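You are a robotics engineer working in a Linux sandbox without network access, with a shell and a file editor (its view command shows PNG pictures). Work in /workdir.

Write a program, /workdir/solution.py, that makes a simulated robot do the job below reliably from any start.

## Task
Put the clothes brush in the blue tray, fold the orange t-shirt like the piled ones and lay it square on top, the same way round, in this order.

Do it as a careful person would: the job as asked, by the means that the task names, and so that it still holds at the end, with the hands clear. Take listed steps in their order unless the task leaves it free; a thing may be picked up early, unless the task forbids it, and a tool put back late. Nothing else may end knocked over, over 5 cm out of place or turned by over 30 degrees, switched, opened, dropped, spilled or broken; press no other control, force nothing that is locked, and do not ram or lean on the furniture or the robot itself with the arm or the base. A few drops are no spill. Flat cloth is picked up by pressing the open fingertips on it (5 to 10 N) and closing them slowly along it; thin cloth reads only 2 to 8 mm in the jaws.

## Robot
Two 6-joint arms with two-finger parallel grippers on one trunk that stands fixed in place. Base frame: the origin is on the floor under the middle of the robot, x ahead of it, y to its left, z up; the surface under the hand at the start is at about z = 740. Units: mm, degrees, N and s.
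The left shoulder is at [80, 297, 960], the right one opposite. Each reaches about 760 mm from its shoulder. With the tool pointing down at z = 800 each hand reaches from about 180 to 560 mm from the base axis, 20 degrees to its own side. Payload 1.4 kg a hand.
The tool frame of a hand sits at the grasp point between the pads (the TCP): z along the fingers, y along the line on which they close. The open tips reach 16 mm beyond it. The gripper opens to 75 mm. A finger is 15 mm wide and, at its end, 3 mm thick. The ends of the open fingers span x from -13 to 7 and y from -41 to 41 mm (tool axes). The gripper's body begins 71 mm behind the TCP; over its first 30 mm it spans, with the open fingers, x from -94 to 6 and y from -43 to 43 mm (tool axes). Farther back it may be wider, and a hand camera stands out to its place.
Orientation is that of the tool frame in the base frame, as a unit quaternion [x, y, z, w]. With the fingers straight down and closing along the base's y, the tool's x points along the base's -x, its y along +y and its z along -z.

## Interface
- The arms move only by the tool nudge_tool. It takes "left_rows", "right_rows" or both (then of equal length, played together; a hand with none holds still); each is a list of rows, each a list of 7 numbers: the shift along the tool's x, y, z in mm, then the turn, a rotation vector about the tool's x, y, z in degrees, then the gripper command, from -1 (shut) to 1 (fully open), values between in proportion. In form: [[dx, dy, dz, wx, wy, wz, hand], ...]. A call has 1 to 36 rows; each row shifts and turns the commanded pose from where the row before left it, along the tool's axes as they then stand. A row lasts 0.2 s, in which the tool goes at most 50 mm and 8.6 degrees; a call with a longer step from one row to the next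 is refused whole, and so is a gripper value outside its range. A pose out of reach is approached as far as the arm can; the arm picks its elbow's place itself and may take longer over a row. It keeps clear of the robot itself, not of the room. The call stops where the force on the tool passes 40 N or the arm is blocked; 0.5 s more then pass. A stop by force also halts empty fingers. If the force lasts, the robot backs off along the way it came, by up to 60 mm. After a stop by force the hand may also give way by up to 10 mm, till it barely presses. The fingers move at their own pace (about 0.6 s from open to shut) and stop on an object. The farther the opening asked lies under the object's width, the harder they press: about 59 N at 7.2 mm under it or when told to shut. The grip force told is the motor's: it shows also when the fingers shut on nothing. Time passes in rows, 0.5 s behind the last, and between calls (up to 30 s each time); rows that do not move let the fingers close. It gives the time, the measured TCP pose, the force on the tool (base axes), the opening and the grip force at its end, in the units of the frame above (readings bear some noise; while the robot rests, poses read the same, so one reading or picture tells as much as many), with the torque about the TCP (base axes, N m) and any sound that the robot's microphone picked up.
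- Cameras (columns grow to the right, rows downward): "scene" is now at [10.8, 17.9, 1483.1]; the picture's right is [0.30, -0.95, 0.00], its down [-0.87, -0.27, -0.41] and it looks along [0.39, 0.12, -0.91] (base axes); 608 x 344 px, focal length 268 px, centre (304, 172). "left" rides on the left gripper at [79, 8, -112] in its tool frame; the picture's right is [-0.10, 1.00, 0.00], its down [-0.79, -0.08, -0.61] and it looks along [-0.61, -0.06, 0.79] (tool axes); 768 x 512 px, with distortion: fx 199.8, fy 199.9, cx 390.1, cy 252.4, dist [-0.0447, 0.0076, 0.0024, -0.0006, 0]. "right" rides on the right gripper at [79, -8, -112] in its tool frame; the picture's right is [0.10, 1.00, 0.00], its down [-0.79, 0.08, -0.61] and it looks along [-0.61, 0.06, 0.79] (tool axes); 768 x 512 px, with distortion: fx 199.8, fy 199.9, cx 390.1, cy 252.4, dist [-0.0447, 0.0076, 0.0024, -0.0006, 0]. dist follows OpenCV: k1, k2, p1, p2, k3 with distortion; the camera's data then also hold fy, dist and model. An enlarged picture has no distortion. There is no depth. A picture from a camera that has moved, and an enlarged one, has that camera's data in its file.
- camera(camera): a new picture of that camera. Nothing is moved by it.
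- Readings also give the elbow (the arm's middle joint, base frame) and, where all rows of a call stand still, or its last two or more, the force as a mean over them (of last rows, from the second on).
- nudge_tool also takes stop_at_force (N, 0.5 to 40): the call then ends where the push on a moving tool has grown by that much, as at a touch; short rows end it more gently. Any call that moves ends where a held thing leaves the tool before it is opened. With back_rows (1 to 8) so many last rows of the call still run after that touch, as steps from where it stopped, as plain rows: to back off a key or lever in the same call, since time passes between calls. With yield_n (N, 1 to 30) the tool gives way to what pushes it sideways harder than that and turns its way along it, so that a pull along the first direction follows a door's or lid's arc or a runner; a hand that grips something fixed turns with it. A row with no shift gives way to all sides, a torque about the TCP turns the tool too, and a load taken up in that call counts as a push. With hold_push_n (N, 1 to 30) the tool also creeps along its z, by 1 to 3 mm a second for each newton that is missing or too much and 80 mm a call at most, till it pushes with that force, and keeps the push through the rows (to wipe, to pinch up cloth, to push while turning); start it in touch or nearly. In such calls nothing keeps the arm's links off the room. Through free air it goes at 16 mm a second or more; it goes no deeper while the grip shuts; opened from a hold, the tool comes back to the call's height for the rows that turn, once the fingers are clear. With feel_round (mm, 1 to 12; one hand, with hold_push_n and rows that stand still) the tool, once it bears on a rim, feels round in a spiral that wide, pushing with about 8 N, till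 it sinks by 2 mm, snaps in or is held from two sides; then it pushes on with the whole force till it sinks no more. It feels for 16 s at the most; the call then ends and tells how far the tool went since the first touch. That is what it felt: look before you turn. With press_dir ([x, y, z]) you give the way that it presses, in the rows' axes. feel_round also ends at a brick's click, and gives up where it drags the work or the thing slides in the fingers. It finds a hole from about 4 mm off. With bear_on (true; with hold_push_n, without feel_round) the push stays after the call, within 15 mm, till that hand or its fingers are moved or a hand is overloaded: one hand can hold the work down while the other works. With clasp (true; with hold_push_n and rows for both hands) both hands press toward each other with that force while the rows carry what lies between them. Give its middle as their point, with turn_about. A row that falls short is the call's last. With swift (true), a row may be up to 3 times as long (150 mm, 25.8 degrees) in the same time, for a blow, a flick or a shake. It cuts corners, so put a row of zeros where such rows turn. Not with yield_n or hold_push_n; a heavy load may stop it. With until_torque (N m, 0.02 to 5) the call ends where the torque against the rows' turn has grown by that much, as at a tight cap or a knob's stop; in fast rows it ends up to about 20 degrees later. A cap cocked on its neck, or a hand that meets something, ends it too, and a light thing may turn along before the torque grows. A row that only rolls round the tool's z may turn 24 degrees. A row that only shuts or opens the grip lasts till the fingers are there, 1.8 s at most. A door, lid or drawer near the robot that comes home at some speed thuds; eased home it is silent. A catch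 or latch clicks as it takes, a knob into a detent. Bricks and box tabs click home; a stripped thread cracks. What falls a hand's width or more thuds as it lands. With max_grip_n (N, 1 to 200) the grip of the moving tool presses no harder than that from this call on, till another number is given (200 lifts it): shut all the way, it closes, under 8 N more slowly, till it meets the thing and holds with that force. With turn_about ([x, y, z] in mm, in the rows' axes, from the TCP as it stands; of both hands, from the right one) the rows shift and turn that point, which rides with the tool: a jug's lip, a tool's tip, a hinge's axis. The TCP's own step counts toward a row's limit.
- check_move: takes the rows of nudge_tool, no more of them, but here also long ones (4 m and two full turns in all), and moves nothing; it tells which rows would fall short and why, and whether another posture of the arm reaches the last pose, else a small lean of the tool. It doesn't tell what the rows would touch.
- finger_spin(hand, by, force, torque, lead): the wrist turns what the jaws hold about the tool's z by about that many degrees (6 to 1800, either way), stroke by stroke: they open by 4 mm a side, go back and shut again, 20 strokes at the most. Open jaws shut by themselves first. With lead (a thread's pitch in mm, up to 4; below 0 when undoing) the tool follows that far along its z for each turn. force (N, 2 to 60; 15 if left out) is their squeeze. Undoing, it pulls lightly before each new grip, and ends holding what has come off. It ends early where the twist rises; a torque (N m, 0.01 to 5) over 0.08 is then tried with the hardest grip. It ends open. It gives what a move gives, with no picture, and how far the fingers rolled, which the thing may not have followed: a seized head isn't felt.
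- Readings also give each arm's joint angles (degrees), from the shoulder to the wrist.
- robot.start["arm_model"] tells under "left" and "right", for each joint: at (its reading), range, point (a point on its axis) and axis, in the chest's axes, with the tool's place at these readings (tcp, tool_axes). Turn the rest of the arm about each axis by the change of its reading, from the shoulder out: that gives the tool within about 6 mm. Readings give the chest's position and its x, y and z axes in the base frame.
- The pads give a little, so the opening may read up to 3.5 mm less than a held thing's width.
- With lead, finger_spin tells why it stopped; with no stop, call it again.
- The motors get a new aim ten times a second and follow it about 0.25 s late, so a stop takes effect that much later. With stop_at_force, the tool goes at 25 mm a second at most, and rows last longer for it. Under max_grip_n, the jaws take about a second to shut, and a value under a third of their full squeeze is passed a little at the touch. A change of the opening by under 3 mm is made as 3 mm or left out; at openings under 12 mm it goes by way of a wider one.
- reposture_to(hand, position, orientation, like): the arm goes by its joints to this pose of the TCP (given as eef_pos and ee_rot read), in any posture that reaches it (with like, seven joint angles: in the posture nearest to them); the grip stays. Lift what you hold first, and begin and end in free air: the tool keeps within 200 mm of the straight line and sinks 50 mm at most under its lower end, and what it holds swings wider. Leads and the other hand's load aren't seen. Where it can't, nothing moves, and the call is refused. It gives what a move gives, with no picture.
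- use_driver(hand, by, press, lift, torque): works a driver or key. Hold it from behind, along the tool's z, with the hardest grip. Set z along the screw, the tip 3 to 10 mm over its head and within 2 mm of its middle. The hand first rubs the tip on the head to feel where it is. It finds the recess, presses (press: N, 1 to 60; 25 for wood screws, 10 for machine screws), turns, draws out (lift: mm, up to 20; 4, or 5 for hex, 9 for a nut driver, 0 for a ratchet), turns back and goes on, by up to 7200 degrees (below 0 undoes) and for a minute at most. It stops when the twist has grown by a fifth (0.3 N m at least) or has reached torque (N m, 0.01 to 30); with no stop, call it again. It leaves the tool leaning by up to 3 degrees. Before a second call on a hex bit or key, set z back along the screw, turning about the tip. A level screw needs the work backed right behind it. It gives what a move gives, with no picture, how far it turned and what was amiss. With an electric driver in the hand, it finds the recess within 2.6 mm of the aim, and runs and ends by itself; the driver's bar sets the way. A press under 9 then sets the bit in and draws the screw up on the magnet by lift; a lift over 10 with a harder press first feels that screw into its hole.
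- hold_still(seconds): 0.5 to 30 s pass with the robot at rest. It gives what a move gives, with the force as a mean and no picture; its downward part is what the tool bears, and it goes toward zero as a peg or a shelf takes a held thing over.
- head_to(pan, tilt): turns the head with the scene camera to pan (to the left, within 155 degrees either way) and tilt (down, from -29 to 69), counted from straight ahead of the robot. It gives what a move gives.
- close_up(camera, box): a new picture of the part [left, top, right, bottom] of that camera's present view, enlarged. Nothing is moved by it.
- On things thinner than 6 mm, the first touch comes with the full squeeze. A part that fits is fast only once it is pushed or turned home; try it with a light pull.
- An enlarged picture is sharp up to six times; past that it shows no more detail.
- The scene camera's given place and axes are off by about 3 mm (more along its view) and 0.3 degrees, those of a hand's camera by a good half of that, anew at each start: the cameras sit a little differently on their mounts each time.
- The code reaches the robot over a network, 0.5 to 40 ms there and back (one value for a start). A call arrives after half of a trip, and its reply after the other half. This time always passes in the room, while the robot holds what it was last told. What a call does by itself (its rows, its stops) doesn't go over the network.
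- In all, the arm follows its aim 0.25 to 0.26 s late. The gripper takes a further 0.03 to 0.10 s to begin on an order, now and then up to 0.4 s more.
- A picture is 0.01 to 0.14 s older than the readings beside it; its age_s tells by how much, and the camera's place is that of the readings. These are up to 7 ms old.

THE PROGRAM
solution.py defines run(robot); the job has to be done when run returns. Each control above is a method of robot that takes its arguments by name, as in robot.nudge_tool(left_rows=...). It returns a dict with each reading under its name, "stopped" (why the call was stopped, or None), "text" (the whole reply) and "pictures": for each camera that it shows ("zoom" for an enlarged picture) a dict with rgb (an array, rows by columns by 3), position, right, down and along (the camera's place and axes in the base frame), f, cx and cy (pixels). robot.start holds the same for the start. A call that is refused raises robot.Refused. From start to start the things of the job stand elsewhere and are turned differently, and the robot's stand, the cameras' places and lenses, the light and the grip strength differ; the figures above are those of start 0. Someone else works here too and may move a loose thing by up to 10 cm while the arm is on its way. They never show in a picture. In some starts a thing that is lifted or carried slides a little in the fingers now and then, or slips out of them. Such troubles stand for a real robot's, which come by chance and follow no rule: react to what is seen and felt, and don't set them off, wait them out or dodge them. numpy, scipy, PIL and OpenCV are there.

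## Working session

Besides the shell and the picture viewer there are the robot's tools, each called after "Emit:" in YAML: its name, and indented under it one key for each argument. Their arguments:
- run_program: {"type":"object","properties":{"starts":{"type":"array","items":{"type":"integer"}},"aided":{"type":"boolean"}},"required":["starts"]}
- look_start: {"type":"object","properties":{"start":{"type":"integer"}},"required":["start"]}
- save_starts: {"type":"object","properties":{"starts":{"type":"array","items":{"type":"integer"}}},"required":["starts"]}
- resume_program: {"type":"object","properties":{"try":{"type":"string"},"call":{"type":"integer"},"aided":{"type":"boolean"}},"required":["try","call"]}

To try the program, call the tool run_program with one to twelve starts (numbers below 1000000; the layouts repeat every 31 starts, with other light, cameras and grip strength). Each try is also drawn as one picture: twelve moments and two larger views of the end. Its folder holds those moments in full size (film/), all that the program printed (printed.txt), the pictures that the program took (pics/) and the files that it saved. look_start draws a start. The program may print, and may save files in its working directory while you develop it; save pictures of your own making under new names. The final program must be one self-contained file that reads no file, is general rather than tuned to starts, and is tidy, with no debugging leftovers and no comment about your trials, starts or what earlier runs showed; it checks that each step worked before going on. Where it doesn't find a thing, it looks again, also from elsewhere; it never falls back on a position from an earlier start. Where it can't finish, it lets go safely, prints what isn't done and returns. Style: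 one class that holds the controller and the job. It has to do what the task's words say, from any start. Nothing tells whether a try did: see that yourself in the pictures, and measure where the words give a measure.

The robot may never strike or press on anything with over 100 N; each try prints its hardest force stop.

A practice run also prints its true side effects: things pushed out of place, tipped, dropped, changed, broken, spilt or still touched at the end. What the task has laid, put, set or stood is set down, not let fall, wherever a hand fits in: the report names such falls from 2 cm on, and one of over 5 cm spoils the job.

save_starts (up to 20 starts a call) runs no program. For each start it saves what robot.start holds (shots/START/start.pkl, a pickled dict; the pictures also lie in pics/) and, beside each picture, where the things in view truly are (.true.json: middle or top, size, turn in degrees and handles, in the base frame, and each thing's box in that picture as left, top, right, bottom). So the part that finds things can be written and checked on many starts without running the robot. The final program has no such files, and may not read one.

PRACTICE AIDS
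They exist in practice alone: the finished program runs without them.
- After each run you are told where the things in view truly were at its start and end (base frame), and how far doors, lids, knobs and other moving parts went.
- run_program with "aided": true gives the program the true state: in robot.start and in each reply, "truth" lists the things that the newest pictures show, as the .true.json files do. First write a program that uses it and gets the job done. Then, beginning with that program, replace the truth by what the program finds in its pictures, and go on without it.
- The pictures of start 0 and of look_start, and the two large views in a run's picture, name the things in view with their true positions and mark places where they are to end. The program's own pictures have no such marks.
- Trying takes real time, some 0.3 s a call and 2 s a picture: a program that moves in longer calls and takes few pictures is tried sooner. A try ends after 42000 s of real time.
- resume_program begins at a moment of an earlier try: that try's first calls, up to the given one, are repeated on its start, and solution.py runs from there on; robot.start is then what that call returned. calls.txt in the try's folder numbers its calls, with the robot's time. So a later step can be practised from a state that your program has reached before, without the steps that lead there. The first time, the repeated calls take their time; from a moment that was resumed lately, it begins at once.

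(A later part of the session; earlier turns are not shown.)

```bash
cd /workdir/dev; sed -n 420,740p job.py
```

```text
                    grip = (self.gap[hand] if gap is None else gap) / 37.5 - 1
                    rows[hand].append(np.r_[r0.T @ (p1 - p0), np.degrees(rotvec(r0.T @ r1)), grip].tolist())
                ends.append((dict(aim), step, gap))
        return rows, ends

    def play(self, steps, gaps=None):
        """Moves through these joint sets; gaps is the opening, or one for each set."""
        rows, ends = self.rows_for(steps, gaps if isinstance(gaps, list) else [gaps] * len(steps))
        done = 0
        while done < len(ends):
            self.state = self.robot.nudge_tool(**{h + "_rows": r[done:done + 36] for h, r in rows.items()})
            short = re.search(r"out of reach[^\n]*?row (\d+)", self.state["text"])
            done = min(done + (int(short[1]) if short else 36), len(ends))
            aim, step, gap = ends[done - 1]
            self.aim.update(aim)
            self.joints.update(step)
            if gap is not None:
                self.gap.update(dict.fromkeys(rows, gap))
            if short or self.state["stopped"]:
                self.astray.update(rows)
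            if self.state["stopped"]:
                for hand in rows:
                    self.read_pose(hand)
                raise Setback(self.state["stopped"])

    def park(self):
        """Takes the hands out of the camera's way, and sets anew the aim of one that fell short of it."""
        away = {h: q for h, q in self.rest.items() if np.abs(q - self.joints[h]).max() > 0.05}
        if away:
            self.play(self.transit(away), 75.0)
        for hand in sorted(self.astray):
            position, rot = self.aim[hand]
            self.state = self.robot.reposture_to(
                hand=hand, position=position.tolist(), orientation=Rotation.from_matrix(rot).as_quat().tolist(),
                like=np.insert(np.degrees(self.joints[hand]), 2, 0.0).tolist())
        self.astray.clear()

    def raised(self, joints, heights, back=0.0, **limits):
        """Joint sets with the hands at these heights over their place, drawn back along the fingers by a share."""
        now = {h: self.pose(h, q) for h, q in joints.items()}
        return self.plan([{h: (p + d * ((1 - back) * UP - back * r[:, 2]), r) for h, (p, r) in now.items()}
                          for d in heights], joints, **limits)

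    def release(self, hands, gap=25.0):
        here = {h: self.joints[h] for h in hands}
        self.play([here] * 3 + self.raised(here, (12, 30, 55, 80, 105), back=0.6), gap)

    def let_go(self):
        """Sets down whatever the hands hold, opens them and lifts them clear."""
        for hand in HANDS:
            if self.gap[hand] < 1 and self.holds(hand):
                tip, rot = self.pose(hand, self.joints[hand])
                heights = np.arange(tip[2], self.ground(tip[None])[0] + 10, -15.0)
                if len(heights):
                    self.play(self.plan([{hand: (at_height(tip, z), rot)} for z in heights]))
        low = [h for h in HANDS if self.pose(h, self.joints[h])[0][2] < TABLE + 120]
        if low:
            self.release(low, 60.0)

    def holds(self, hand, thickness=0.7):
        return self.state[hand + "_grip_width"] > thickness

    def gather(self, press):
        """Closes the pressed fingers in small steps, and goes on when the rising cloth jumps between them."""
        for remaining in range(3, -1, -1):
            width = min(self.state[h + "_grip_width"] for h in press)
            gaps = np.arange(width, 12, -6).tolist() + [0.0, 0.0]
            try:
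                return self.play([press] * len(gaps), gaps)
            except Setback as stop:
                if not remaining or "left the tool" not in str(stop):
                    raise

    def pinch(self, goals, gap=30.0, force=8.0, z=TABLE + 1, thickness=0.7):
        """Presses the open fingertips on the cloth at these goals (place, tool axes) and closes them slowly.

        The hands first touch lightly, which tells the height, and their own cameras correct the place. A hand that
        gets less than this thickness tries again farther in. Gives for each hand its tool axes and its correction.
        """
        down = self.reach({h: (at_height(p, z), r) for h, (p, r) in goals.items()}, level=True, force=force)
        above = self.raised(down, (55, 28, 12), level=True)
        self.play(self.transit(above[0]) + above[1:] + [down] + [self.pressed(down, 3.5)] * 2, gap)
        self.joints.update(down)
        if self.moved(self.outline, orange):
            raise Setback("the t-shirt has been moved")
        grips, floors = {}, {h: np.clip(self.read_tip(h)[2], z - 10, z + 10) for h in goals}
        for miss in range(3):
            spots = {h: p + 3 * miss * unit(self.outline.mean(0) - p) for h, (p, _) in goals.items() if h not in grips}
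            spots = {h: p + self.sight_error(h, p) for h, p in spots.items()}
            touch = {h: self.joints[h] for h in spots}
            down = self.solve({h: (at_height(p, floors[h]), goals[h][1]) for h, p in spots.items()},
                              self.joints, level=True, force=force)
            hop = self.raised(touch, (16, 16), level=True) + self.raised(down, (16, 16, 6), level=True)
            press = self.pressed(down, force + miss)
            self.play([touch] + hop + [down] + [press] * 2, gap)
            self.gather(press)
            self.joints.update(down)
            grips.update({h: (self.pose(h, q)[1], spots[h] - goals[h][0])
                          for h, q in down.items() if self.holds(h, thickness)})
            empty = {h: q for h, q in down.items() if h not in grips}
            if not empty:
                return grips
            hop = self.raised(empty, (8, 16, 16, 16, 6), level=True)
            self.play(hop + [empty] + [self.pressed(empty, 3.5)] * 2, [0.0] * 2 + [gap] * 6)
            self.joints.update(empty)
        self.release(goals)
        raise Setback("the pinch missed the cloth")

    def slide(self, spots, motion, angle, detour=0.0, force=4.0):
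        """Presses open hands on the cloth at these spots (place, yaw, tilt) and takes it along by a motion.

        The motion turns by angle. Cloth turns under a hand more easily while it travels, so the way may bow out
        to the left by detour.
        """
        start = np.mean([spot[0] for spot in spots.values()], 0)
        shift = placed(motion, start) - start
        waypoints = []
        for s in np.linspace(0, 1, int(max(abs(angle) / 4.5, (np.linalg.norm(shift) + 2 * detour) / 12)) + 3):
            carrier = frame(start + shift * s + [0, detour * np.sin(np.pi * s)], angle * s)
            waypoints.append({h: (at_height(placed(carrier, p - start), TABLE + 4), facing(yaw + angle * s, tilt))
                              for h, (p, yaw, tilt) in spots.items()})
        steps = self.plan(waypoints, self.reach(waypoints[0], level=True, force=force), level=True, force=force)
        above = self.raised(steps[0], (15, 55), level=True)
        presses = [self.pressed(step, force) for step in steps]
        self.play(self.transit(above[1]) + [above[0], steps[0], presses[0]], 75.0)
        self.play(presses + [steps[-1]] + self.raised(steps[-1], (20, 50, 80)))

    # ------------------------------------------------------------------ pictures

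    @staticmethod
    def project(picture, points):
        ray = np.asarray(points, float) - picture["position"]
        depth = np.maximum(ray @ picture["along"], 1.0)
        x, y = ray @ picture["right"] / depth, ray @ picture["down"] / depth
        k1, k2, p1, p2, _ = picture.get("dist", np.zeros(5))
        square = np.minimum(x * x + y * y, 9.0)
        radial = 1 + k1 * square + k2 * square ** 2
        return np.stack([picture["cx"] + picture["f"] * (x * radial + 2 * p1 * x * y + p2 * (square + 2 * x * x)),
                         picture["cy"] + picture["f"] * (y * radial + 2 * p2 * x * y + p1 * (square + 2 * y * y))], -1)

    def photograph(self, view=VIEWS[0], xs=(180, 850), ys=(-590, 600)):
        """An enlarged picture of this part of the table, with the head at this pan and tilt."""
        if view != self.view:
            self.view, self.state = view, self.robot.head_to(pan=view[0], tilt=view[1])
            self.scene = self.robot.camera(camera="scene")["pictures"]["scene"]
        pixels = self.project(self.scene, [[x, y, TABLE] for x in xs for y in ys])
        size = self.scene["rgb"].shape[1::-1]
        box = np.r_[np.clip(pixels.min(0), 0, size), np.clip(pixels.max(0), 0, size)]
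        return self.robot.close_up(camera="scene", box=box.tolist())["pictures"]["zoom"]

    def from_above(self, picture, z, xs=MAP_X, ys=MAP_Y):
        """The picture as a map of the plane at height z, 1 mm a cell: red, green and blue, with the table as white."""
        def colours(x, y):
            x, y = np.meshgrid(x, y, indexing="ij")
            pixels = self.project(picture, np.stack([x, y, np.full(x.shape, z)], -1)).astype(np.float32) - 0.5
            return cv2.remap(picture["rgb"], pixels[..., 0], pixels[..., 1], cv2.INTER_LINEAR).astype(np.float32)

        sample = colours(np.arange(200, 800, 5), np.arange(-480, 500, 5)).reshape(-1, 3)
        brightness = sample.min(1)
        white = np.median(sample[brightness >= np.percentile(brightness[brightness > 0], 75)], 0)
        return cv2.GaussianBlur(colours(np.arange(*xs), np.arange(*ys)) / white, (0, 0), 1.0).transpose(2, 0, 1)

    def hand_picture(self, hand):
        """A picture of this hand's camera, with the camera's place as the true arm has it."""
        picture = self.robot.camera(camera=hand)["pictures"][hand]
        rot, shift = self.misreading(hand, self.arms[hand], self.read_joints(hand))
        return {**picture, "position": rot @ picture["position"] + shift,
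                **{axis: rot @ picture[axis] for axis in ("right", "down", "along")}}

    def sighting(self, hand):
        """The hand's joints, its camera's place, and the rays from there to the edge of the flat shirt."""
        picture = self.robot.camera(camera=hand)["pictures"][hand]
        view = self.from_above(picture, TABLE + 3)
        bare = cv2.dilate(whitish(*view).astype(np.uint8), np.ones((13, 13), np.uint8)) > 0
        points = np.vstack(outlines(orange(*view), 300) + [np.zeros((0, 2))])[::5]
        points = points[bare[tuple((points - [MAP_X[0], MAP_Y[0]]).astype(int).T)]]
        rays = np.c_[points, np.full(len(points), TABLE + 3)] - picture["position"]
        return self.read_joints(hand), np.array(picture["position"]), rays[np.linalg.norm(rays, axis=1) < 700]

    def fit_arm(self, hand, sightings):
        """The arm that best lays these sightings on the shirt's mapped outline, and the share of them that fit."""
        tree, across = cKDTree(self.outline), normals(self.outline)
        rays = np.vstack([rays for _, _, rays in sightings])
        degrees_per_mm = np.degrees(-rays[:, 2] / np.sum(rays ** 2, 1))

        def landing(errors):
            arm, points = self.amended(hand, errors * DOUBTS), []
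            for q, camera, seen in sightings:
                rot, shift = self.misreading(hand, arm, q)
                eye, turned = rot @ camera + shift, seen @ rot.T
                points.append(eye[:2] + turned[:, :2] * (eye[2] - TABLE - 3) / np.maximum(-turned[:, 2:], 1.0))
            return np.vstack(points)

        errors, basis = np.zeros(len(DOUBTS)), np.eye(len(DOUBTS))
        for scale in np.geomspace(4.0, 0.3, 20):
            points = landing(errors)
            distance, nearest = tree.query(points)
            use = (distance < 70) & (self.outline[nearest, 0] > HIDDEN + 15)
            normal = across[nearest] * degrees_per_mm[:, None]
            miss = np.sum((points - self.outline[nearest]) * normal, 1)[use]
            slope = np.array([np.sum((landing(errors + 0.01 * e) - points) * normal, 1)[use] / 0.01 for e in basis])
            weights = 0.25 * scale ** 2 / (scale ** 2 + miss ** 2) ** 2
            errors -= np.linalg.solve(slope * weights @ slope.T + basis, slope @ (weights * miss) + errors)
        return self.amended(hand, errors * DOUBTS), np.sum(np.abs(miss) < 0.6) / max(len(miss), 200)

    def sight_error(self, hand, spot, window=60, play=24):
        """How far the hand, which touches the table, must move to be at this spot of the shirt's mapped outline."""
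        picture, (x, y) = self.hand_picture(hand), np.round(spot).astype(int)
        tip, slant = self.read_tip(hand), abs(self.aim[hand][1][2, 0])
        view = self.from_above(picture, tip[2] + 2 - 10 * slant, (x - window, x + window + 1), (y - window, y + window + 1))
        wide = window + play
        mapped = np.zeros((2 * wide + 1,) * 2, np.float32)
        cv2.fillPoly(mapped, [np.round(self.outline - [x - wide, y - wide])[:, ::-1].astype(np.int32)], 2.0)
        mapped = (mapped - 1) * (np.arange(x - wide, x + wide + 1) > HIDDEN + 4).astype(np.float32)[:, None]
        seen = (orange(*view).astype(np.float32) - whitish(*view)) * (np.arange(x - window, x + window + 1) > HIDDEN + 12)[:, None]
        shifts = np.stack(np.meshgrid(*[np.arange(play, -play - 1, -1.0)] * 2, indexing="ij"), -1)
        score = cv2.matchTemplate(mapped, seen.astype(np.float32), cv2.TM_CCORR) - 0.6 * np.sum(shifts ** 2, -1)
        return shifts[np.unravel_index(np.argmax(score), score.shape)] + 0.6 * self.shortfall()[hand][:2]

    def search(self, name, finder):
        """What the finder makes of a picture of the table, from the first view in which it finds anything."""
        self.park()
        for view in VIEWS:
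            found = finder(self.photograph(view))
            if found is not None:
                return found
        raise Halt(f"the {name} cannot be found")

    def find_box(self, picture, colour, size, z):
        """The outline of the patch of this colour, in the right arm's reach, that is most like a box of this size."""
        found = [o for o in outlines(colour(*self.from_above(picture, z)), 0.2 * size[0] * size[1])
                 if np.linalg.norm(o.mean(0) - self.shoulder("right")) < 770]
        misfits = [np.abs(np.array(box_of(o)[1:]) - size - 3).max() for o in found]
        return found[int(np.argmin(misfits))] if found and min(misfits) < 32 else None

    def find_things(self, picture, names):
        """Notes the frames of these things; gives their outlines, or None if one of them is not seen."""
        kinds = dict(brush=(brown, BRUSH_SIZE, TABLE + 23), tray=(bluish, TRAY_SIZE, TABLE + 14),
                     pile=(orange, FOLDED_SIZE, TABLE + 22))
        found = {name: self.find_box(picture, *kinds[name]) for name in names}
        if any(o is None for o in found.values()):
            return None
        self.things.update({name: box_of(o, 0 if name == "pile" else None)[0] for name, o in found.items()})
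        return found

    def moved(self, outline, colour, z=TABLE + 5):
        """Whether the thing that had this outline now shows outside it; a hand may hide some of it."""
        beside = cv2.distanceTransform(1 - filled(outline), cv2.DIST_L2, 3)
        for patch in outlines(colour(*self.from_above(self.photograph(self.view), z)), 150):
            spread = beside[filled(patch) > 0]
            on_pile = colour is orange and self.on_pile(patch.mean(0))
            if not on_pile and spread.min() < 70 and np.sum(spread > 8) > 250:
                return True
        return False

    def on_pile(self, point):
        return np.all(np.abs(local(self.things["pile"], point)) < np.array(FOLDED_SIZE) / 2 + 20)

    def follow_pile(self, picture):
        """Brings the pile's frame up to date, if the picture shows all of the pile."""
        for outline in outlines(orange(*self.from_above(picture, TABLE + 22)), 40000):
            box, *size = box_of(outline, 0)
            near = np.linalg.norm(box[:2, 2] - self.things["pile"][:2, 2]) < 130
            if near and np.abs(np.subtract(size, FOLDED_SIZE)).max() < 15:
                self.things["pile"] = box

    def find_shirt(self, picture):
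        self.follow_pile(picture)
        found = [o for o in outlines(orange(*self.from_above(picture, TABLE + 5)), 25000) if not self.on_pile(o.mean(0))]
        return max(found, key=area, default=None)

    def inspect_pile(self, z):
        """The outline of the pile and the frame of the white print on its top, which lies at height z."""
        self.park()
        x, y = self.things["pile"][:2, 2]
        picture = self.photograph(VIEWS[0], (x - 190, x + 240), (y - 240, y + 200))
        red, green, blue = self.from_above(picture, z)
        patches = [o for o in outlines(orange(red, green, blue), 30000) if self.on_pile(o.mean(0))]
        if not patches:
            raise Halt("the pile cannot be found")
        outline = max(patches, key=area)
        inside = cv2.distanceTransform(filled(outline), cv2.DIST_L2, 3) > 28
        weights = np.maximum(blue - np.median(blue[inside]) - 0.1, 0)[inside]
        if weights.sum() < 100:
            return outline, None
        points = np.argwhere(inside) + [MAP_X[0], MAP_Y[0]]
        line = np.linalg.eigh(np.cov(points.T, aweights=weights))[1][:, 1]
        return outline, frame(np.average(points, 0, weights), wrapped(heading(line) - 90, 180))

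    def follow_shirt(self, motion=np.eye(3)):
        """Looks at the shirt and moves its frame along with the stretches of its outline that have not changed."""
        before, self.outline = self.outline, self.search("t-shirt", self.find_shirt)
        self.shirt = register(before, self.outline, motion) @ self.shirt

    def edge(self, side, low, high):
        """How far the shirt reaches out to this side between two values of u."""
        u, v = local(self.shirt, self.outline).T
        return np.max(side * v[(u > low) & (u < high)], initial=0.0)

    # ------------------------------------------------------------------ the job

    def run(self):
        steps = [("put the brush in the tray", self.stow_brush), ("fold the t-shirt", self.fold_shirt),
                 ("lay the t-shirt on the pile", self.stack_shirt)]
        try:
            self.search("tray or pile", lambda p: self.find_things(p, ("tray", "pile")))
            for hand in HANDS:
                self.attempt(self.calibrate, hand)
            while steps:
                steps[0][1]()
                steps.pop(0)
        except (Halt, Setback, self.robot.Refused) as trouble:
            print("Not done: " + "; ".join(name for name, _ in steps) + f" ({trouble}).")
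            try:
                self.let_go()
                self.park()
            except (Setback, self.robot.Refused) as further:
                print(f"The hands could not be parked ({further}).")

    def attempt(self, action, *arguments):
        try:
```

```bash
cd /workdir/dev; sed -n 740,1060p job.py
```

```text
        try:
            action(*arguments)
        except Setback:
            self.let_go()

    def calibrate(self, hand):
        """Lets the hand look at the flat shirt from several places, and amends its arm's model by what it sees."""
        for _ in range(2):
            self.outline, sightings = self.search("t-shirt", self.find_shirt), []
            for place in np.array(LOOKOUTS[hand], float):
                out = heading(place[:2] - self.shoulder(hand))
                yaw = out + np.clip(wrapped(heading(self.outline.mean(0) - place[:2]) - out), -80, 80)
                joints = self.reach({hand: (place, lean(toward(out), self.tilt_for(hand, place[:2])) @ facing(yaw))})
                self.play(self.transit(joints) + [joints] * 2)
                sightings.append(self.sighting(hand))
            arm, share = self.fit_arm(hand, sightings)
            if share > 0.75:
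                self.arms[hand] = arm
                return

    def stow_brush(self):
        for _ in range(7):
            seen = self.search("brush, tray or pile", lambda p: self.find_things(p, ("brush", "tray", "pile")))
            ends = local(self.things["tray"], placed(self.things["brush"], [[-60, 0], [60, 0]]))
            if np.all(np.abs(ends) < np.array(TRAY_SIZE) / 2 - [3, 15]):
                return
            self.attempt(self.move_brush, seen)
        raise Halt("the brush does not stay in the tray")

    def hold_over(self, thing, spot, z):
        """The right hand's joints with its fingertips at this spot, closing across the thing."""
        options = []
        for yaw in (bearing(thing), bearing(thing) + 180):
            wish = facing(yaw)
            joints = self.reach({"right": (at_height(spot, z), wish)})
            tip, rot = self.pose("right", joints["right"])
            misfit = np.linalg.norm(tip - at_height(spot, z)) + swing(rot, wish)
            options.append((misfit + 5 * abs(joints["right"][5]), joints))
        return min(options, key=lambda o: o[0])[1]

    def move_brush(self, seen):
        """Takes the brush to the tray, or back to where it lay if the tray has been moved meanwhile."""
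        brush, tray = self.things["brush"], self.things["tray"]
        grasp = self.hold_over(brush, brush[:2, 2], TABLE + 5)
        outward = unit(tray[:2, 2] - self.shoulder("right")) * 0.3 * self.tilt_for("right", tray[:2, 2])
        place = self.hold_over(tray, tray[:2, 2] + outward, TABLE + 4)
        from_table, from_tray = ([q] + self.raised(q, (8, 16, 24, 34, 48, 75)) for q in (grasp, place))
        self.play(self.transit(from_table[-1]) + [from_table[-2]] * 2, 75.0)
        if self.moved(seen["brush"], brown, TABLE + 23):
            raise Setback("the brush has been moved")
        self.play(from_table[-3::-1] + [grasp] * 2)
        if self.read_tip("right")[2] > TABLE + 22:
            raise Setback("a finger has landed on the brush")
        self.play([grasp] * 3, 0.0)
        if abs(self.state["right_grip_width"] - BRUSH_SIZE[1]) > 8:
            raise Setback("the brush is not in the jaws")
        self.play(from_table[1:])
        self.play(self.transit(from_tray[-1], TABLE + 90))
        if not self.holds("right"):
            raise Setback("the brush has slipped out")
        way = from_tray
        if self.moved(seen["tray"], bluish, TABLE + 14):
            way = from_table
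            self.play(self.transit(way[-1], TABLE + 90))
        self.play(way[-2::-1] + [way[0]])
        self.release(["right"], 54.0)

    def fold_shirt(self):
        self.measure_shirt()
        self.fold_side(1)
        x, y = placed(self.shirt, self.cuffs[-1]) - self.shoulder("left")
        if np.hypot(x, y) > 700:
            closer = self.shirt[:2, 2] + [0, -y - np.sqrt(max(670 ** 2 - x ** 2, 300 ** 2))]
            self.move_shirt(closer, {"left": (370, 20), "right": (100, 20)})
        self.fold_side(-1)
        self.centre_line()
        hem = np.array([max(245.0, self.front + 5), self.lane(125)])
        for tolerance in (15, 35):
            if np.linalg.norm(self.shirt[:2, 2] - hem) > tolerance or abs(bearing(self.shirt)) > tolerance / 3:
                self.move_shirt(hem, {"left": (360, -15), "right": (100, -40)}, 0.0)
        self.fold_in_half()

    def lane(self, half_width):
        """How far to the left the shirt's middle must lie to keep this clear of the pile and the tray."""
        corners = np.array([[1, 1], [1, -1], [-1, 1], [-1, -1]]) / 2
        edge = max(placed(self.things[name], corners * size)[:, 1].max()
                   for name, size in (("pile", FOLDED_SIZE), ("tray", TRAY_SIZE)))
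        return max(70.0, edge + half_width)

    def measure_shirt(self):
        """Sets the frame of the flat shirt by its sleeves' tips and its hem."""
        self.outline = self.search("t-shirt", self.find_shirt)
        left, right = self.outline[np.argmax(self.outline[:, 1])], self.outline[np.argmin(self.outline[:, 1])]
        chest = frame((left + right) / 2, heading(left - right) - 90)
        u, v = local(chest, self.outline).T
        self.shirt = chest @ frame([np.median(u[(u < u.min() + 25) & (v < 0) & (v > -150)]), 0], 0)
        self.front = self.shirt[0, 2] - 42
        self.cuffs = {side: local(self.shirt, outermost(self.outline, toward(bearing(self.shirt) + side * 70), 13))
                      for side in (1, -1)}

    def move_shirt(self, hem, spots, ahead=None):
        """Slides the shirt, pressed at these places on it, till its hem is at this place."""
        way = hem - self.shirt[:2, 2]
        goal = frame(hem + 8 * unit(way), bearing(self.shirt) if ahead is None else ahead)
        motion = goal @ np.linalg.inv(self.shirt)
        yaws = {"left": -10, "right": 20}
        tilts = {h: max(self.tilt_for(h, placed(f, p)) for f in (self.shirt, goal)) for h, p in spots.items()}
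        presses = {h: (placed(self.shirt, p), yaws[h], tilts[h]) for h, p in spots.items()}
        self.attempt(self.slide, presses, motion, bearing(motion))
        self.follow_shirt(motion)

    def fold_side(self, side):
        """Folds one side in with the left hand: first the corner of the hem, then the sleeve."""
        half = self.edge(side, 20, 60)
        for miss in range(4):
            if self.edge(side, 5, 45) < half - 25:
                break
            inset = 12 + 3 * miss
            corner = placed(self.shirt, [24, side * (self.edge(side, 20, 28) - inset)])
            self.attempt(self.flip, side, corner, [24, side * (2 * HEM_LINE[side] - half + inset)], 0, 0, 0.8)
            self.follow_shirt()
        for miss in range(4):
            if self.edge(side, 250, 520) < 160:
                break
            u, v = self.cuffs[side]
            cuff = outermost(self.outline, toward(bearing(self.shirt) + side * 85), 13 + 3 * miss)
            self.attempt(self.flip, side, cuff, [u, 2 * side * SLEEVE_LINE[side] - v], 35, -25, 0.65)
            self.follow_shirt()
        if self.edge(side, 0, 520) > 160:
            raise Halt("a side of the t-shirt does not stay folded")

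    def flip(self, side, start, goal, yaw_start, yaw_end, rise):
        """Pinches the cloth at start and lays it over, in an arc, at the place goal on the shirt."""
        end, ahead = placed(self.shirt, goal), bearing(self.shirt)
        outward = toward(ahead + side * 90)
        wish = facing(ahead + side * yaw_start, self.tilt_for("left", start, -14))
        first, offset = self.pinch({"left": (start, wish)})["left"]
        last = lean(outward, 45) @ facing(ahead + side * yaw_end, self.tilt_for("left", end, -5))
        radius = abs((start - end) @ outward) / 2
        arc = [{"left": (at_height(start + offset + (end - start) * (1 - np.cos(np.pi * s)) / 2,
                                   TABLE + 4 + 14 * s + rise * radius * np.sin(np.pi * s)), blend(first, last, s))}
               for s in np.linspace(0, 1, int(radius / 14) + 5)[1:]]
        self.play(self.plan(arc))
        self.release(["left"])

    def centre_line(self):
        """Sets the shirt's frame on the middle of the strip that it has become; gives the strip's length."""
        for _ in range(2):
            spots = np.linspace(25, 430, 10)
            middles = [(self.edge(1, u - 3, u + 3) - self.edge(-1, u - 3, u + 3)) / 2 for u in spots]
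            slope, offset = np.polyfit(spots, middles, 1)
            self.shirt = self.shirt @ frame([0, offset], np.degrees(slope))
        u, v = local(self.shirt, self.outline).T
        hem = np.median(u[(u < 60) & (np.abs(v) < 70)])
        self.shirt = self.shirt @ frame([hem, 0], 0)
        return u.max() - hem

    def fold_in_half(self):
        for _ in range(4):
            length = box_of(self.outline, bearing(self.shirt))[1]
            if abs(length - FOLDED_SIZE[0]) < 50:
                return
            if length < 400:
                break
            self.attempt(self.lay_hem_on_collar)
            self.outline = self.search("t-shirt", self.find_shirt)
        raise Halt("the t-shirt does not fold in half")

    def lay_hem_on_collar(self, lift=245.0):
        """Lifts the hem by both corners, which draws the collar back by half as much, and lays the hem on it."""
        length, ahead = self.centre_line(), bearing(self.shirt)
        across = {"left": self.edge(1, 10, 30) - 18, "right": 18 - self.edge(-1, 10, 30)}
        tilts, farther = {"left": -15, "right": 25}, {"left": 0, "right": 5}
        u, v = local(self.shirt, self.outline).T
        corners = {h: placed(self.shirt, [u[np.abs(v - a) < 8].min() + 12, a]) for h, a in across.items()}
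        grips = self.pinch({h: (corners[h], facing(ahead + 90, tilts[h])) for h in HANDS}, 36.0)

        def both(along, height, pitch=10):
            return {h: (at_height(placed(self.shirt, [along, across[h]]) + offset, TABLE + height),
                        lean(toward(ahead), pitch) @ rot) for h, (rot, offset) in grips.items()}

        self.play(self.plan([both(12 + 8 * s, lift * s, 10 * s) for s in np.linspace(0, 1, 17)[1:]]))
        end = length - 0.52 * lift - 22
        self.play(self.plan([both(end - d, min(lift, 26 + 0.93 * d + 15 * np.sin(np.pi * min(1, d / 240))))
                             for d in np.linspace(end - 20, 8, 19)[1:]]))
        lag = self.shortfall()
        last = {h: (p + lag[h] * [1, 1, 0] + [farther[h], 0, 0], r) for h, (p, r) in both(end, 26).items()}
        self.play(self.plan([last] * 2))
        self.release(HANDS)

    def stack_shirt(self):
        for _ in range(3):
            self.turn_round()
            model = self.inspect_pile(PILE_TOP - 2)[1]
            self.attempt(self.lay_on_pile)
            self.park()
            self.outline = self.find_shirt(self.photograph())
            if self.outline is None:
                return self.check_stack(model)
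        raise Halt("the folded t-shirt cannot be picked up")

    def check_stack(self, model):
        outline, top = self.inspect_pile(PILE_TOP + 12)
        if top is None:
            raise Halt("the t-shirt does not lie face up")
        if model is not None and np.linalg.norm(top[:2, 2] - model[:2, 2]) > 55:
            raise Halt("the t-shirt does not lie like the one under it")
        overhang = (np.abs(local(self.things["pile"], outline)).max(0) - np.array(FOLDED_SIZE) / 2).max()
        if overhang > 32 or abs(wrapped(bearing(top) - bearing(self.things["pile"]))) > 15:
            raise Halt("the t-shirt does not lie square on the pile")

    def measure_package(self, expected):
        """Sets the frame of the folded shirt: its middle, with u running from the straight fold to the collar."""
        box, options = box_of(self.outline)[0], []
        for quarter in range(4):
            f = box @ frame([0, 0], 90 * quarter)
            u, v = local(f, self.outline).T
            spots = np.linspace(v.min(), v.max(), 21)[2:-2]
            near, far = (np.array([pick(u[np.abs(v - s) < 3]) for s in spots]) for pick in (np.min, np.max))
            line = np.polyfit(spots, near, 1)
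            doubt = np.std(near - np.polyval(line, spots)) - np.std(far) / 3 + abs(wrapped(bearing(f) - expected)) / 8
            options.append((doubt, f @ frame([0, 0], -np.degrees(line[0]))))
        f = min(options, key=lambda o: o[0])[1]
        points = local(f, self.outline)
        self.shirt = f @ frame((points.min(0) + points.max(0)) / 2, 0)

    def turn_round(self, grip=0.94):
        """Twists the package clockwise under the left hand till its collar points at the robot.

        The cloth follows the hand's turn by the share grip.
        """
        expected = bearing(self.shirt)
        for _ in range(6):
            self.measure_package(expected)
            goal = np.array([max(365.0, self.front + 150), max(40.0, self.things["pile"][1, 2] + 312)])
            missing, centre = wrapped(177 - bearing(self.shirt) + 90) - 90, self.shirt[:2, 2]
            stretch = np.linalg.norm(placed(self.shirt, [-112, 55]) - self.shoulder("right"))
            stroke, detour = np.clip(missing / grip, -220, 220), 120.0
            if abs(missing) < 20:
                if np.linalg.norm(goal - centre) < 60:
                    if stretch < 550:
                        return
                    goal = centre - (stretch - 528) * toward(20)
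                stroke = detour = 0.0
            yaw = heading((centre + goal) / 2 - self.shoulder("left")) - stroke / 2
            motion = frame(goal, stroke) @ frame(-centre, 0)
            self.attempt(self.slide, {"left": (centre, yaw, 0.0)}, motion, stroke, detour)
            self.outline, expected = self.search("t-shirt", self.find_shirt), bearing(self.shirt) + stroke * grip
        raise Halt("the folded t-shirt does not turn round")

    def lay_on_pile(self, inside=42.0):
        """Lifts the package by its fold and lays it on the pile, collar first, toward the robot.

        The hands hold it well inside the corners, where the folded-in sleeves hang in balance.
        """
        package, pile = self.shirt @ frame([0, 0], 180), self.things["pile"]
        u, v = local(package, self.outline).T
        ahead, fold, hang = bearing(package), v[u > u.max() - 60], np.ptp(u) - 22
        near_end = 46 - np.ptp(u) / 2
        far_end = near_end + hang - 6
        across, tilts = {"left": fold.max() - inside, "right": fold.min() + inside}, {"left": 37, "right": -25}
        beyond = np.linalg.norm(placed(pile, [far_end, across["left"]]) - self.shoulder("left")) - 768
        across["left"] += np.clip(1.2 * beyond, 0, inside - 28)
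        along = {h: u[np.abs(v - a) < 8].max() - 13 for h, a in across.items()}
        grips = self.pinch({h: (placed(package, [along[h], across[h]]), facing(ahead - 90, tilts[h])) for h in HANDS},
                           47.0, 10.0, TABLE + 5, 3.4)
        held = np.array([np.mean(list(along.values())), (fold.max() + fold.min()) / 2])

        def both(x, y, z, angle, apart):
            places = {h: [along[h], across[h] + apart * s] - held for h, s in zip(HANDS, (1, -1))}
            return {h: (at_height(placed(frame([x, y], angle), places[h]) + offset, z), turn(UP, angle - ahead) @ rot)
                    for h, (rot, offset) in grips.items()}

        def over_table(back, z):
            return (*placed(package, held - [back, 0]), z, ahead, 0.0)

        def over_pile(forward, height, apart=0.0):
            return (*placed(pile, [forward, 0]), PILE_TOP + height, bearing(pile), apart)

        far = over_pile(far_end, hang + 25)
        lift = [over_table(0, TABLE + 5), over_table(30, TABLE + 90), over_table(40, far[2])]
        carry = np.linspace(0, np.pi, int(np.linalg.norm(np.subtract(far, lift[-1])[:2]) / 50) + 5)[1:]
        course = (spaced(lift, [0.04, 0.12, 0.24, 0.38, 0.52, 0.66, 0.8, 0.92, 1])
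                  + spaced([lift[-1], far], (1 - np.cos(carry)) / 2))
        steps = self.plan([both(*point) for point in course])
        self.play(steps + [steps[-1]] * 6)

        # The soft arms sag by different amounts, so the hands are levelled for the way down.
        lag, shares = self.shortfall(), 1 - np.linspace(1, 0, 17) ** 1.3
        level = dict(zip(HANDS, np.array([0.5, -0.5]) * (lag["left"][2] - lag["right"][2])))
        lay = [far] + [over_pile(far_end + (near_end - far_end) * s, z + 22 * s, 3 * s) for s, z in drape(hang)]
        self.play(self.plan([{h: (p + level[h] * (1 - s ** 2) * UP, r) for h, (p, r) in both(*point).items()}
                             for s, point in zip(shares, spaced(lay, shares))]))

        # The opened fingers brush the pinched edge flat, as far as the chest allows without twisting the hands.
        lag, stroke, here = self.shortfall(), np.clip(pile[0, 2] + near_end - 196, 0, 40), dict(self.joints)
        sweep = [both(*over_pile(near_end - stroke * s, 18, 3 + 20 * s)) for s in np.linspace(0.125, 1, 5)]
        steps = self.plan([{h: (p + lag[h] * UP, r) for h, (p, r) in goals.items()} for goals in sweep])
        steps = takewhile(lambda step: all(swing(self.pose(h, step[h])[1], self.pose(h, here[h])[1]) < 25 for h in HANDS), steps)
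        self.play([here] * 3 + list(steps), 35.0)
        self.release(HANDS, 35.0)


def run(robot):
    ShirtFolder(robot).run()
```

```bash
cd /workdir/runs; for s in 713 714 716 727; do echo == $s; sed -n '/MARK turned/,$p' 053_start$s/log.txt | cut -c1-260; done
```

```text
== 713
MARK turned 103
stack print ([-31.0, 10.0], 0.4) far,left [-8.  3.] near,right [  4. -11.]
105 [238.3/1776] pinch  | l [486 124 756] z[ 0.05 -0.6  -0.8 ] F[0 1 6] w46.7 | r [491  -3 752] z[-0.02  0.43 -0.9 ] F[-2 -1  5] w47.0
sight left [483. 124.] [-5.  6.]
sight right [490.  -4.] [-7. -4.]
109 [241.0/1851] pinch  | l [473 130 754] z[ 0.03 -0.6  -0.8 ] F[0 0 8] w46.7 | r [480  -8 749] z[-0.04  0.42 -0.91] F[-2 -2  8] w47.0
110 [248.8/2041] gather  | l [466 128 753] z[ 0.   -0.61 -0.79] F[-3  1  9] w7.0 | r [476  -5 749] z[-0.05  0.44 -0.9 ] F[0 0 8] w6.4
111 [255.0/2173] lay_on_pile  | l [ 446 -201 1039] z[ 0.21 -0.79 -0.58] F[1 0 2] w7.0 | r [ 452 -337 1034] z[ 0.22  0.38 -0.9 ] F[-2  2 -2] w6.4
112 [259.1/2268] lay_on_pile  | l [ 230 -222  820] z[ 0.04 -0.62 -0.78] F[ 1 -3  1] w7.0 | r [ 238 -357  808] z[-0.03  0.44 -0.9 ] F[1 1 2] w6.4
113 [261.2/2320] lay_on_pile  | l [ 211 -220  810] z[-0.31 -0.62 -0.72] F[0 2 3] w34.9 | r [ 209 -374  798] z[-0.18  0.41 -0.89] F[0 1 1] w35.5
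114 [263.4/2360] release  | l [ 213 -163  862] z[-0.37 -0.53 -0.76] F[-3  3 -2] w34.9 | r [ 218 -398  889] z[-0.22  0.4  -0.89] F[-1  1 -1] w35.2
115 [268.6/2369] park  | l [312 553 950] z[ 0.13  0.06 -0.99] F[4 4 1] w74.9 | r [ 309 -549  949] z[ 0.12 -0.1  -0.99] F[ 1 -1  0] w74.9
stack print ([-37.0, -5.0], 2.5) far,left [-14.   7.] near,right [17.  6.]
== 714
MARK turned 98
stack print ([-31.0, 9.0], 0.3) far,left [-9.  3.] near,right [  3. -12.]
100 [211.2/1427] pinch  | l [493  96 749] z[-0.05 -0.6  -0.8 ] F[2 1 6] w46.9 | r [477 -26 748] z[-0.    0.27 -0.96] F[-1  0  5] w46.9
sight left [490.  95.] [-5. 15.]
sight right [476. -25.] [-6. -2.]
104 [213.7/1479] pinch  | l [483 109 748] z[-0.07 -0.61 -0.79] F[-1  0  8] w46.5 | r [466 -29 745] z[-0.02  0.29 -0.96] F[1 1 9] w46.9
105 [226.1/1763] gather stopped in row 6 (left hand): the held thing left the tool; the commanded pose is now the measured one | l [480 104 753] z[-0.08 -0.64 -0.77] F[0 1 2] w16.2 | r [464 -23 749] z[-0.04  0.34 -0.94] F[1 1 2] w16.8
      ! stopped in row 6 (left hand): the held thing left the tool; the commanded pose is now the measured one
106 [227.6/1802] gather  | l [478 107 748] z[-0.09 -0.62 -0.78] F[-1  1 11] w5.6 | r [463 -28 745] z[-0.04  0.32 -0.95] F[-1  0 10] w6.3
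107 [233.8/1955] lay_on_pile  | l [ 429 -224 1012] z[ 0.19 -0.77 -0.61] F[-2  3 -2] w5.3 | r [ 433 -356 1029] z[ 0.24  0.21 -0.95] F[-2  3 -3] w5.9
108 [237.8/2039] lay_on_pile  | l [ 220 -246  808] z[-0.04 -0.56 -0.83] F[-2  5  1] w5.3 | r [ 226 -381  814] z[-0.06  0.29 -0.96] F[2 2 2] w5.9
109 [243.9/2150] lay_on_pile  | l [ 221 -246  809] z[-0.03 -0.56 -0.83] F[-1  0  0] w35.3 | r [ 224 -382  811] z[-0.06  0.28 -0.96] F[1 0 1] w35.0
      ! left hand out of reach, approached as far as the arm can: row 1 (row 1: the arm can't take that pose from this posture; short by 0.0 mm and 3.0 degrees)
110 [245.6/2189] lay_on_pile  | l [ 204 -237  801] z[-0.4  -0.59 -0.7 ] F[0 3 2] w35.3 | r [ 201 -398  796] z[-0.09  0.29 -0.95] F[0 3 0] w35.0
111 [247.8/2237] release  | l [ 219 -185  859] z[-0.44 -0.52 -0.73] F[-1  0 -2] w35.3 | r [ 207 -415  893] z[-0.1   0.28 -0.95] F[ 1  0 -2] w35.0
112 [253.8/2245] park  | l [311 555 907] z[ 0.15  0.03 -0.99] F[4 4 1] w74.9 | r [ 300 -561  957] z[ 0.17 -0.14 -0.98] F[-3  3 -2] w74.9
113 [254.6/2246] park REPOSTURE  | l [308 549 938] z[ 0.1   0.05 -0.99] F[ 0  0 -3] w74.9
114 [255.3/2247] park REPOSTURE  | r [ 302 -563  948] z[ 0.16 -0.12 -0.98] F[-4  3 -2] w74.9
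stack print ([-25.0, 11.0], -7.1) far,left [-9. 16.] near,right [ 12. -14.]
== 716
MARK turned 102
stack print ([-30.0, 11.0], -0.2) far,left [-10.   4.] near,right [  2. -14.]
104 [236.0/1719] pinch  | l [477 111 748] z[-0.  -0.6 -0.8] F[1 0 3] w46.7 | r [474   0 745] z[-0.01  0.42 -0.91] F[0 0 3] w47.6
sight left [475. 107.] [-2.  9.]
sight right [473.   3.] [-5.  6.]
108 [238.8/1785] pinch  | l [470 118 746] z[-0.01 -0.6  -0.8 ] F[1 0 7] w46.7 | r [467   6 741] z[-0.02  0.42 -0.91] F[-3 -1  8] w47.6
109 [246.7/1994] gather  | l [467 116 745] z[-0.02 -0.61 -0.79] F[ 0 -1  8] w6.7 | r [462   8 741] z[-0.05  0.43 -0.9 ] F[-2 -2  7] w7.6
110 [253.5/2117] lay_on_pile  | l [ 434 -266 1018] z[ 0.27 -0.84 -0.47] F[-2  5 -1] w6.4 | r [ 446 -374 1022] z[ 0.22  0.35 -0.91] F[-3  2 -1] w7.1
111 [257.5/2200] lay_on_pile  | l [ 233 -295  803] z[ 0.07 -0.61 -0.79] F[ 2 -2  1] w6.4 | r [ 243 -403  808] z[-0.06  0.42 -0.9 ] F[0 1 2] w7.1
112 [259.7/2255] lay_on_pile stopped in row 7 (left hand): the arm was blocked (arm near the robot's body); the commanded pose is now the measured one | l [ 213 -287  802] z[-0.04 -0.53 -0.85] F[ 0 -3 -1] w35.4 | r [ 228 -413  798] z[-0.07  0.42 -0.91] F[ 0  0
      ! stopped in row 7 (left hand): the arm was blocked (arm near the robot's body); the commanded pose is now the measured one
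SETBACK lay_on_pile stopped in row 7 (left hand): the arm was blocked (arm near the robot's body); the commanded pose is now the measured one
113 [261.9/2290] release  | l [ 212 -255  889] z[-0.05 -0.52 -0.85] F[-2  6 -2] w60.5 | r [ 236 -439  893] z[-0.07  0.43 -0.9 ] F[ 1  0 -2] w60.0
114 [269.1/2294] park  | l [313 543 932] z[ 0.14  0.03 -0.99] F[3 4 1] w75.0 | r [ 306 -530  933] z[ 0.08 -0.02 -1.  ] F[ 1  0 -1] w75.0
115 [269.9/2295] park REPOSTURE  | l [310 543 934] z[ 0.13  0.04 -0.99] F[ 2  1 -1] w75.0
116 [270.6/2295] park REPOSTURE  | r [ 308 -531  935] z[ 0.08 -0.03 -1.  ] F[-1  0 -1] w75.0
stack print ([-20.0, 8.0], -3.8) far,left [-9. 18.] near,right [ 11. -16.]
== 727
MARK turned 102
stack print ([-31.0, 10.0], 0.6) far,left [-9.  1.] near,right [  9. -10.]
104 [240.2/1702] pinch  | l [515 149 751] z[-0.02 -0.6  -0.8 ] F[3 1 5] w46.5 | r [507  34 749] z[-0.02  0.43 -0.9 ] F[1 0 3] w46.9
sight left [512. 147.] [-10.   3.]
sight right [505.  36.] [-9. -1.]
108 [243.0/1772] pinch  | l [498 151 749] z[-0.05 -0.6  -0.8 ] F[3 1 8] w46.5 | r [494  30 746] z[-0.04  0.43 -0.9 ] F[2 0 9] w46.9
109 [250.7/1991] gather  | l [489 150 749] z[-0.08 -0.6  -0.79] F[0 1 9] w8.3 | r [489  33 745] z[-0.06  0.45 -0.89] F[ 0 -2 10] w7.3
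110 [256.9/2113] lay_on_pile  | l [ 543 -161 1034] z[ 0.31 -0.82 -0.47] F[-4  4 -2] w7.8 | r [ 546 -279 1035] z[ 0.25  0.42 -0.87] F[-5  2 -2] w6.9
111 [260.9/2193] lay_on_pile  | l [ 327 -166  808] z[ 0.01 -0.61 -0.79] F[0 0 0] w7.8 | r [ 330 -284  808] z[-0.05  0.43 -0.9 ] F[0 0 2] w6.9
112 [263.3/2255] lay_on_pile  | l [ 288 -150  797] z[ 0.02 -0.61 -0.79] F[ 3 -5 -1] w34.9 | r [ 289 -303  796] z[-0.07  0.45 -0.89] F[ 3 -1 -1] w34.9
113 [265.4/2294] release  | l [ 281 -107  881] z[ 0.01 -0.59 -0.81] F[ 2 -3 -2] w34.9 | r [ 289 -331  891] z[-0.07  0.45 -0.89] F[ 1  1 -3] w34.9
114 [270.2/2297] park  | l [318 552 934] z[ 0.15  0.02 -0.99] F[ 1  0 -1] w74.8 | r [ 320 -545  946] z[ 0.11 -0.05 -0.99] F[ 0  1 -1] w74.8
stack print ([-29.0, -5.0], 9.6) far,left [-18.  11.] near,right [14. -8.]
```

View /workdir/dev/t_hk.png

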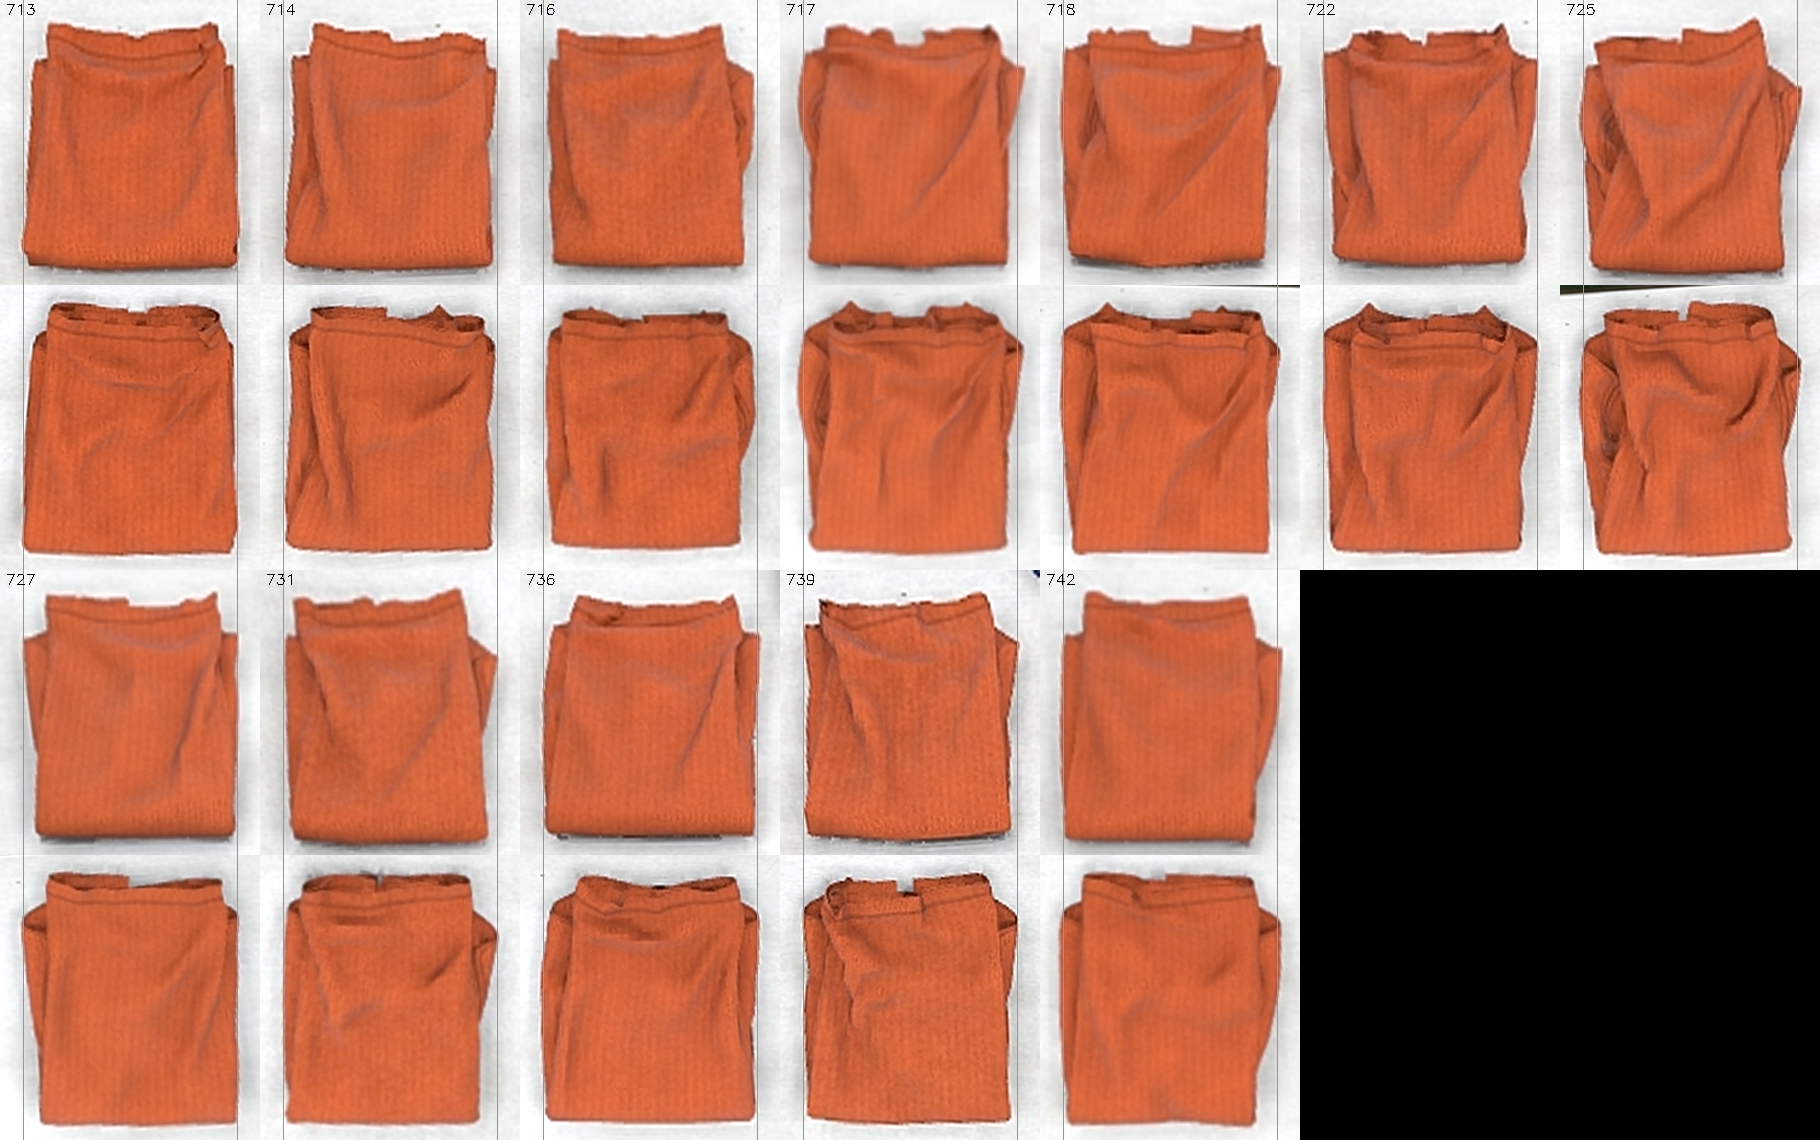

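```bash
cd /workdir/runs; ls 053_start713 053_start713/film | head -80; cat 053_start713/printed.txt; ls /workdir; cat /workdir/dev/dry.py | head -60
```

```text
053_start713:
c05_move_brush.png
c06_move_brush.png
c09_pinch.png
c11_pinch.png
c13_pinch.png
c15_pinch.png
c18_pinch.png
c23_pinch.png
calls.txt
film
film.png
h09_left.png
h11_left.png
h13_left.png
h15_left.png
h18_left.png
h18_right.png
h23_left.png
h23_right.png
log.txt
mark_flat.pkl
mark_half.pkl
mark_strip.pkl
mark_turned.pkl
pics
printed.txt
sight_left.pkl
sight_right.pkl
solution.py
x01_run.png
x02_calibrate.png
x03_calibrate.png
x04_stow_brush.png
x07_stow_brush.png
x08_measure_shirt.png
x10_fold_side.png
x12_fold_side.png
x14_fold_side.png
x16_fold_side.png
x17_move_shirt.png
x19_fold_in_half.png
x20_turn_round.png
x22_print.png
x24_stack_shirt.png
x26_print.png
x27_pile.png

053_start713/film:
00_0s.png
01_17s.png
02_37s.png
03_49s.png
04_69s.png
05_89s.png
06_107s.png
07_132s.png
08_164s.png
09_190s.png
10_232s.png
11_269s.png
dev
pics
runs
shots
solution.py
start0
"""offline stand-in for the robot: plays rows exactly, to see what the planner does"""
import pickle,numpy as np,json,traceback
from job import *
class Rob:
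    start=pickle.load(open('/workdir/shots/0/start.pkl','rb'))
    class Refused(Exception): pass
class D(ShirtFolder):
    verbose=False; lim=(4,25,-5,30)
    def plan(s,w,start=None,**k):
        st=ShirtFolder.plan(s,w,start,**k)
        if 'margin' not in k and w:
            s.miss=max(s.miss,max(np.linalg.norm(s.pose(h,q[h])[0]-g[h][0]) for q,g in zip(st,w) for h in g))
            for h in w[0]: s.dR[h]=max(s.dR[h],max(np.degrees(np.linalg.norm(rotvec(s.pose(h,q[h])[1].T@g[h][1]))) for q,g in zip(st,w)))
        return st
    def reach(s,g,**k):
        q=ShirtFolder.reach(s,g,**k)
        if k:
            s.miss=max(s.miss,max(np.linalg.norm(s.pose(h,q[h])[0]-g[h][0]) for h in g))
            for h in g: s.dR[h]=max(s.dR[h],np.degrees(np.linalg.norm(rotvec(s.pose(h,q[h])[1].T@g[h][1]))))
        return q
    def __init__(s):
        s.miss=0; s.dR=dict(left=0,right=0); ShirtFolder.__init__(s,Rob()); s.joints.update(s.rest); s.rows=0; s.name=''
        for h in HANDS: s.aim[h]=[a[0] for a in s.tool(s.models[h],s.rest[h])]
    def play(s,steps,gaps=None):
        rows,ends=s.rows_for(steps,gaps if isinstance(gaps,list) else [gaps]*len(steps)); worst=99; jump=0
        for st in steps:
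            jump=max(jump,max(np.degrees(np.abs(st[h]-s.joints[h])).max() for h in st))
            s.joints.update(st); worst=min(worst,s.room({h:s.balls(h,s.joints[h]) for h in HANDS}).min())
        s.aim.update(ends[-1][0]); s.state=dict(s.state,left_grip_width=7,right_grip_width=38); s.rows+=len(ends)
        fr=[x.name for x in traceback.extract_stack()[:-1] if x.name not in('attempt','<module>')]
        if s.verbose or s.miss>s.lim[0] or max(s.dR.values())>s.lim[1] or worst<s.lim[2] or jump>s.lim[3]:
            print(f"   {s.name} {'/'.join(fr[-2:])}: rows {len(ends)} room {worst:.0f} miss {s.miss:.0f} dR {s.dR['left']:.0f}/{s.dR['right']:.0f} jump {jump:.0f}")
        s.miss=0; s.dR=dict(left=0,right=0)
    def moved(s,*a): return False
    def read_joints(s,h): return s.joints.get(h,ShirtFolder.read_joints(s,h))
    def shortfall(s): return {h:np.zeros(3) for h in HANDS}
    def collar_drag(s,e): return e
    def sight_error(s,*a): return np.zeros(2)
def poly(P,F):
    P=np.array(P,float); P=np.vstack([P,P[:1]])
    return placed(F,np.vstack([np.linspace(a,b,int(np.linalg.norm(a-b))+1) for a,b in zip(P,P[1:])]))
def flat(F):
    P=np.array([(0,0),(0,182),(291,185),(281,222),(380,275),(492,56),(477,0)],float); return poly(np.vstack([P,P[-2:0:-1]*[1,-1]]),F)
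def rect(F,u0,u1,w=210): return poly([(u0,w/2),(u1,w/2),(u1,-w/2),(u0,-w/2)],F)
def truth(n):
    T={}
    for f in ('scene','left','right'):
        for t in json.load(open(f'/workdir/shots/{n%31}/pics/000_{f}.true.json'))['things']:
            if t['name']=='folded club shirt' and t['centre'][2]<765: t['name']='lower'
            T.setdefault(t['name'],t)
    return T
def layout(n):
    T=truth(n); o={}
    o['brush']=frame(T['clothes brush']['centre'][:2],wrapped(T['clothes brush']['yaw'],180))
    o['tray']=frame(T['tee tray']['top'][:2],wrapped(T['tee tray']['yaw'],180))
    p=T.get('folded club shirt') or T['lower']; o['pile']=frame(p['centre'][:2],wrapped(p['yaw']+90,180))
    c=np.array(T['orange t-shirt']['own_corners'])[:,:2]; return o,frame((c[0]+c[1])/2,heading(c[1]-c[0])-90)
```

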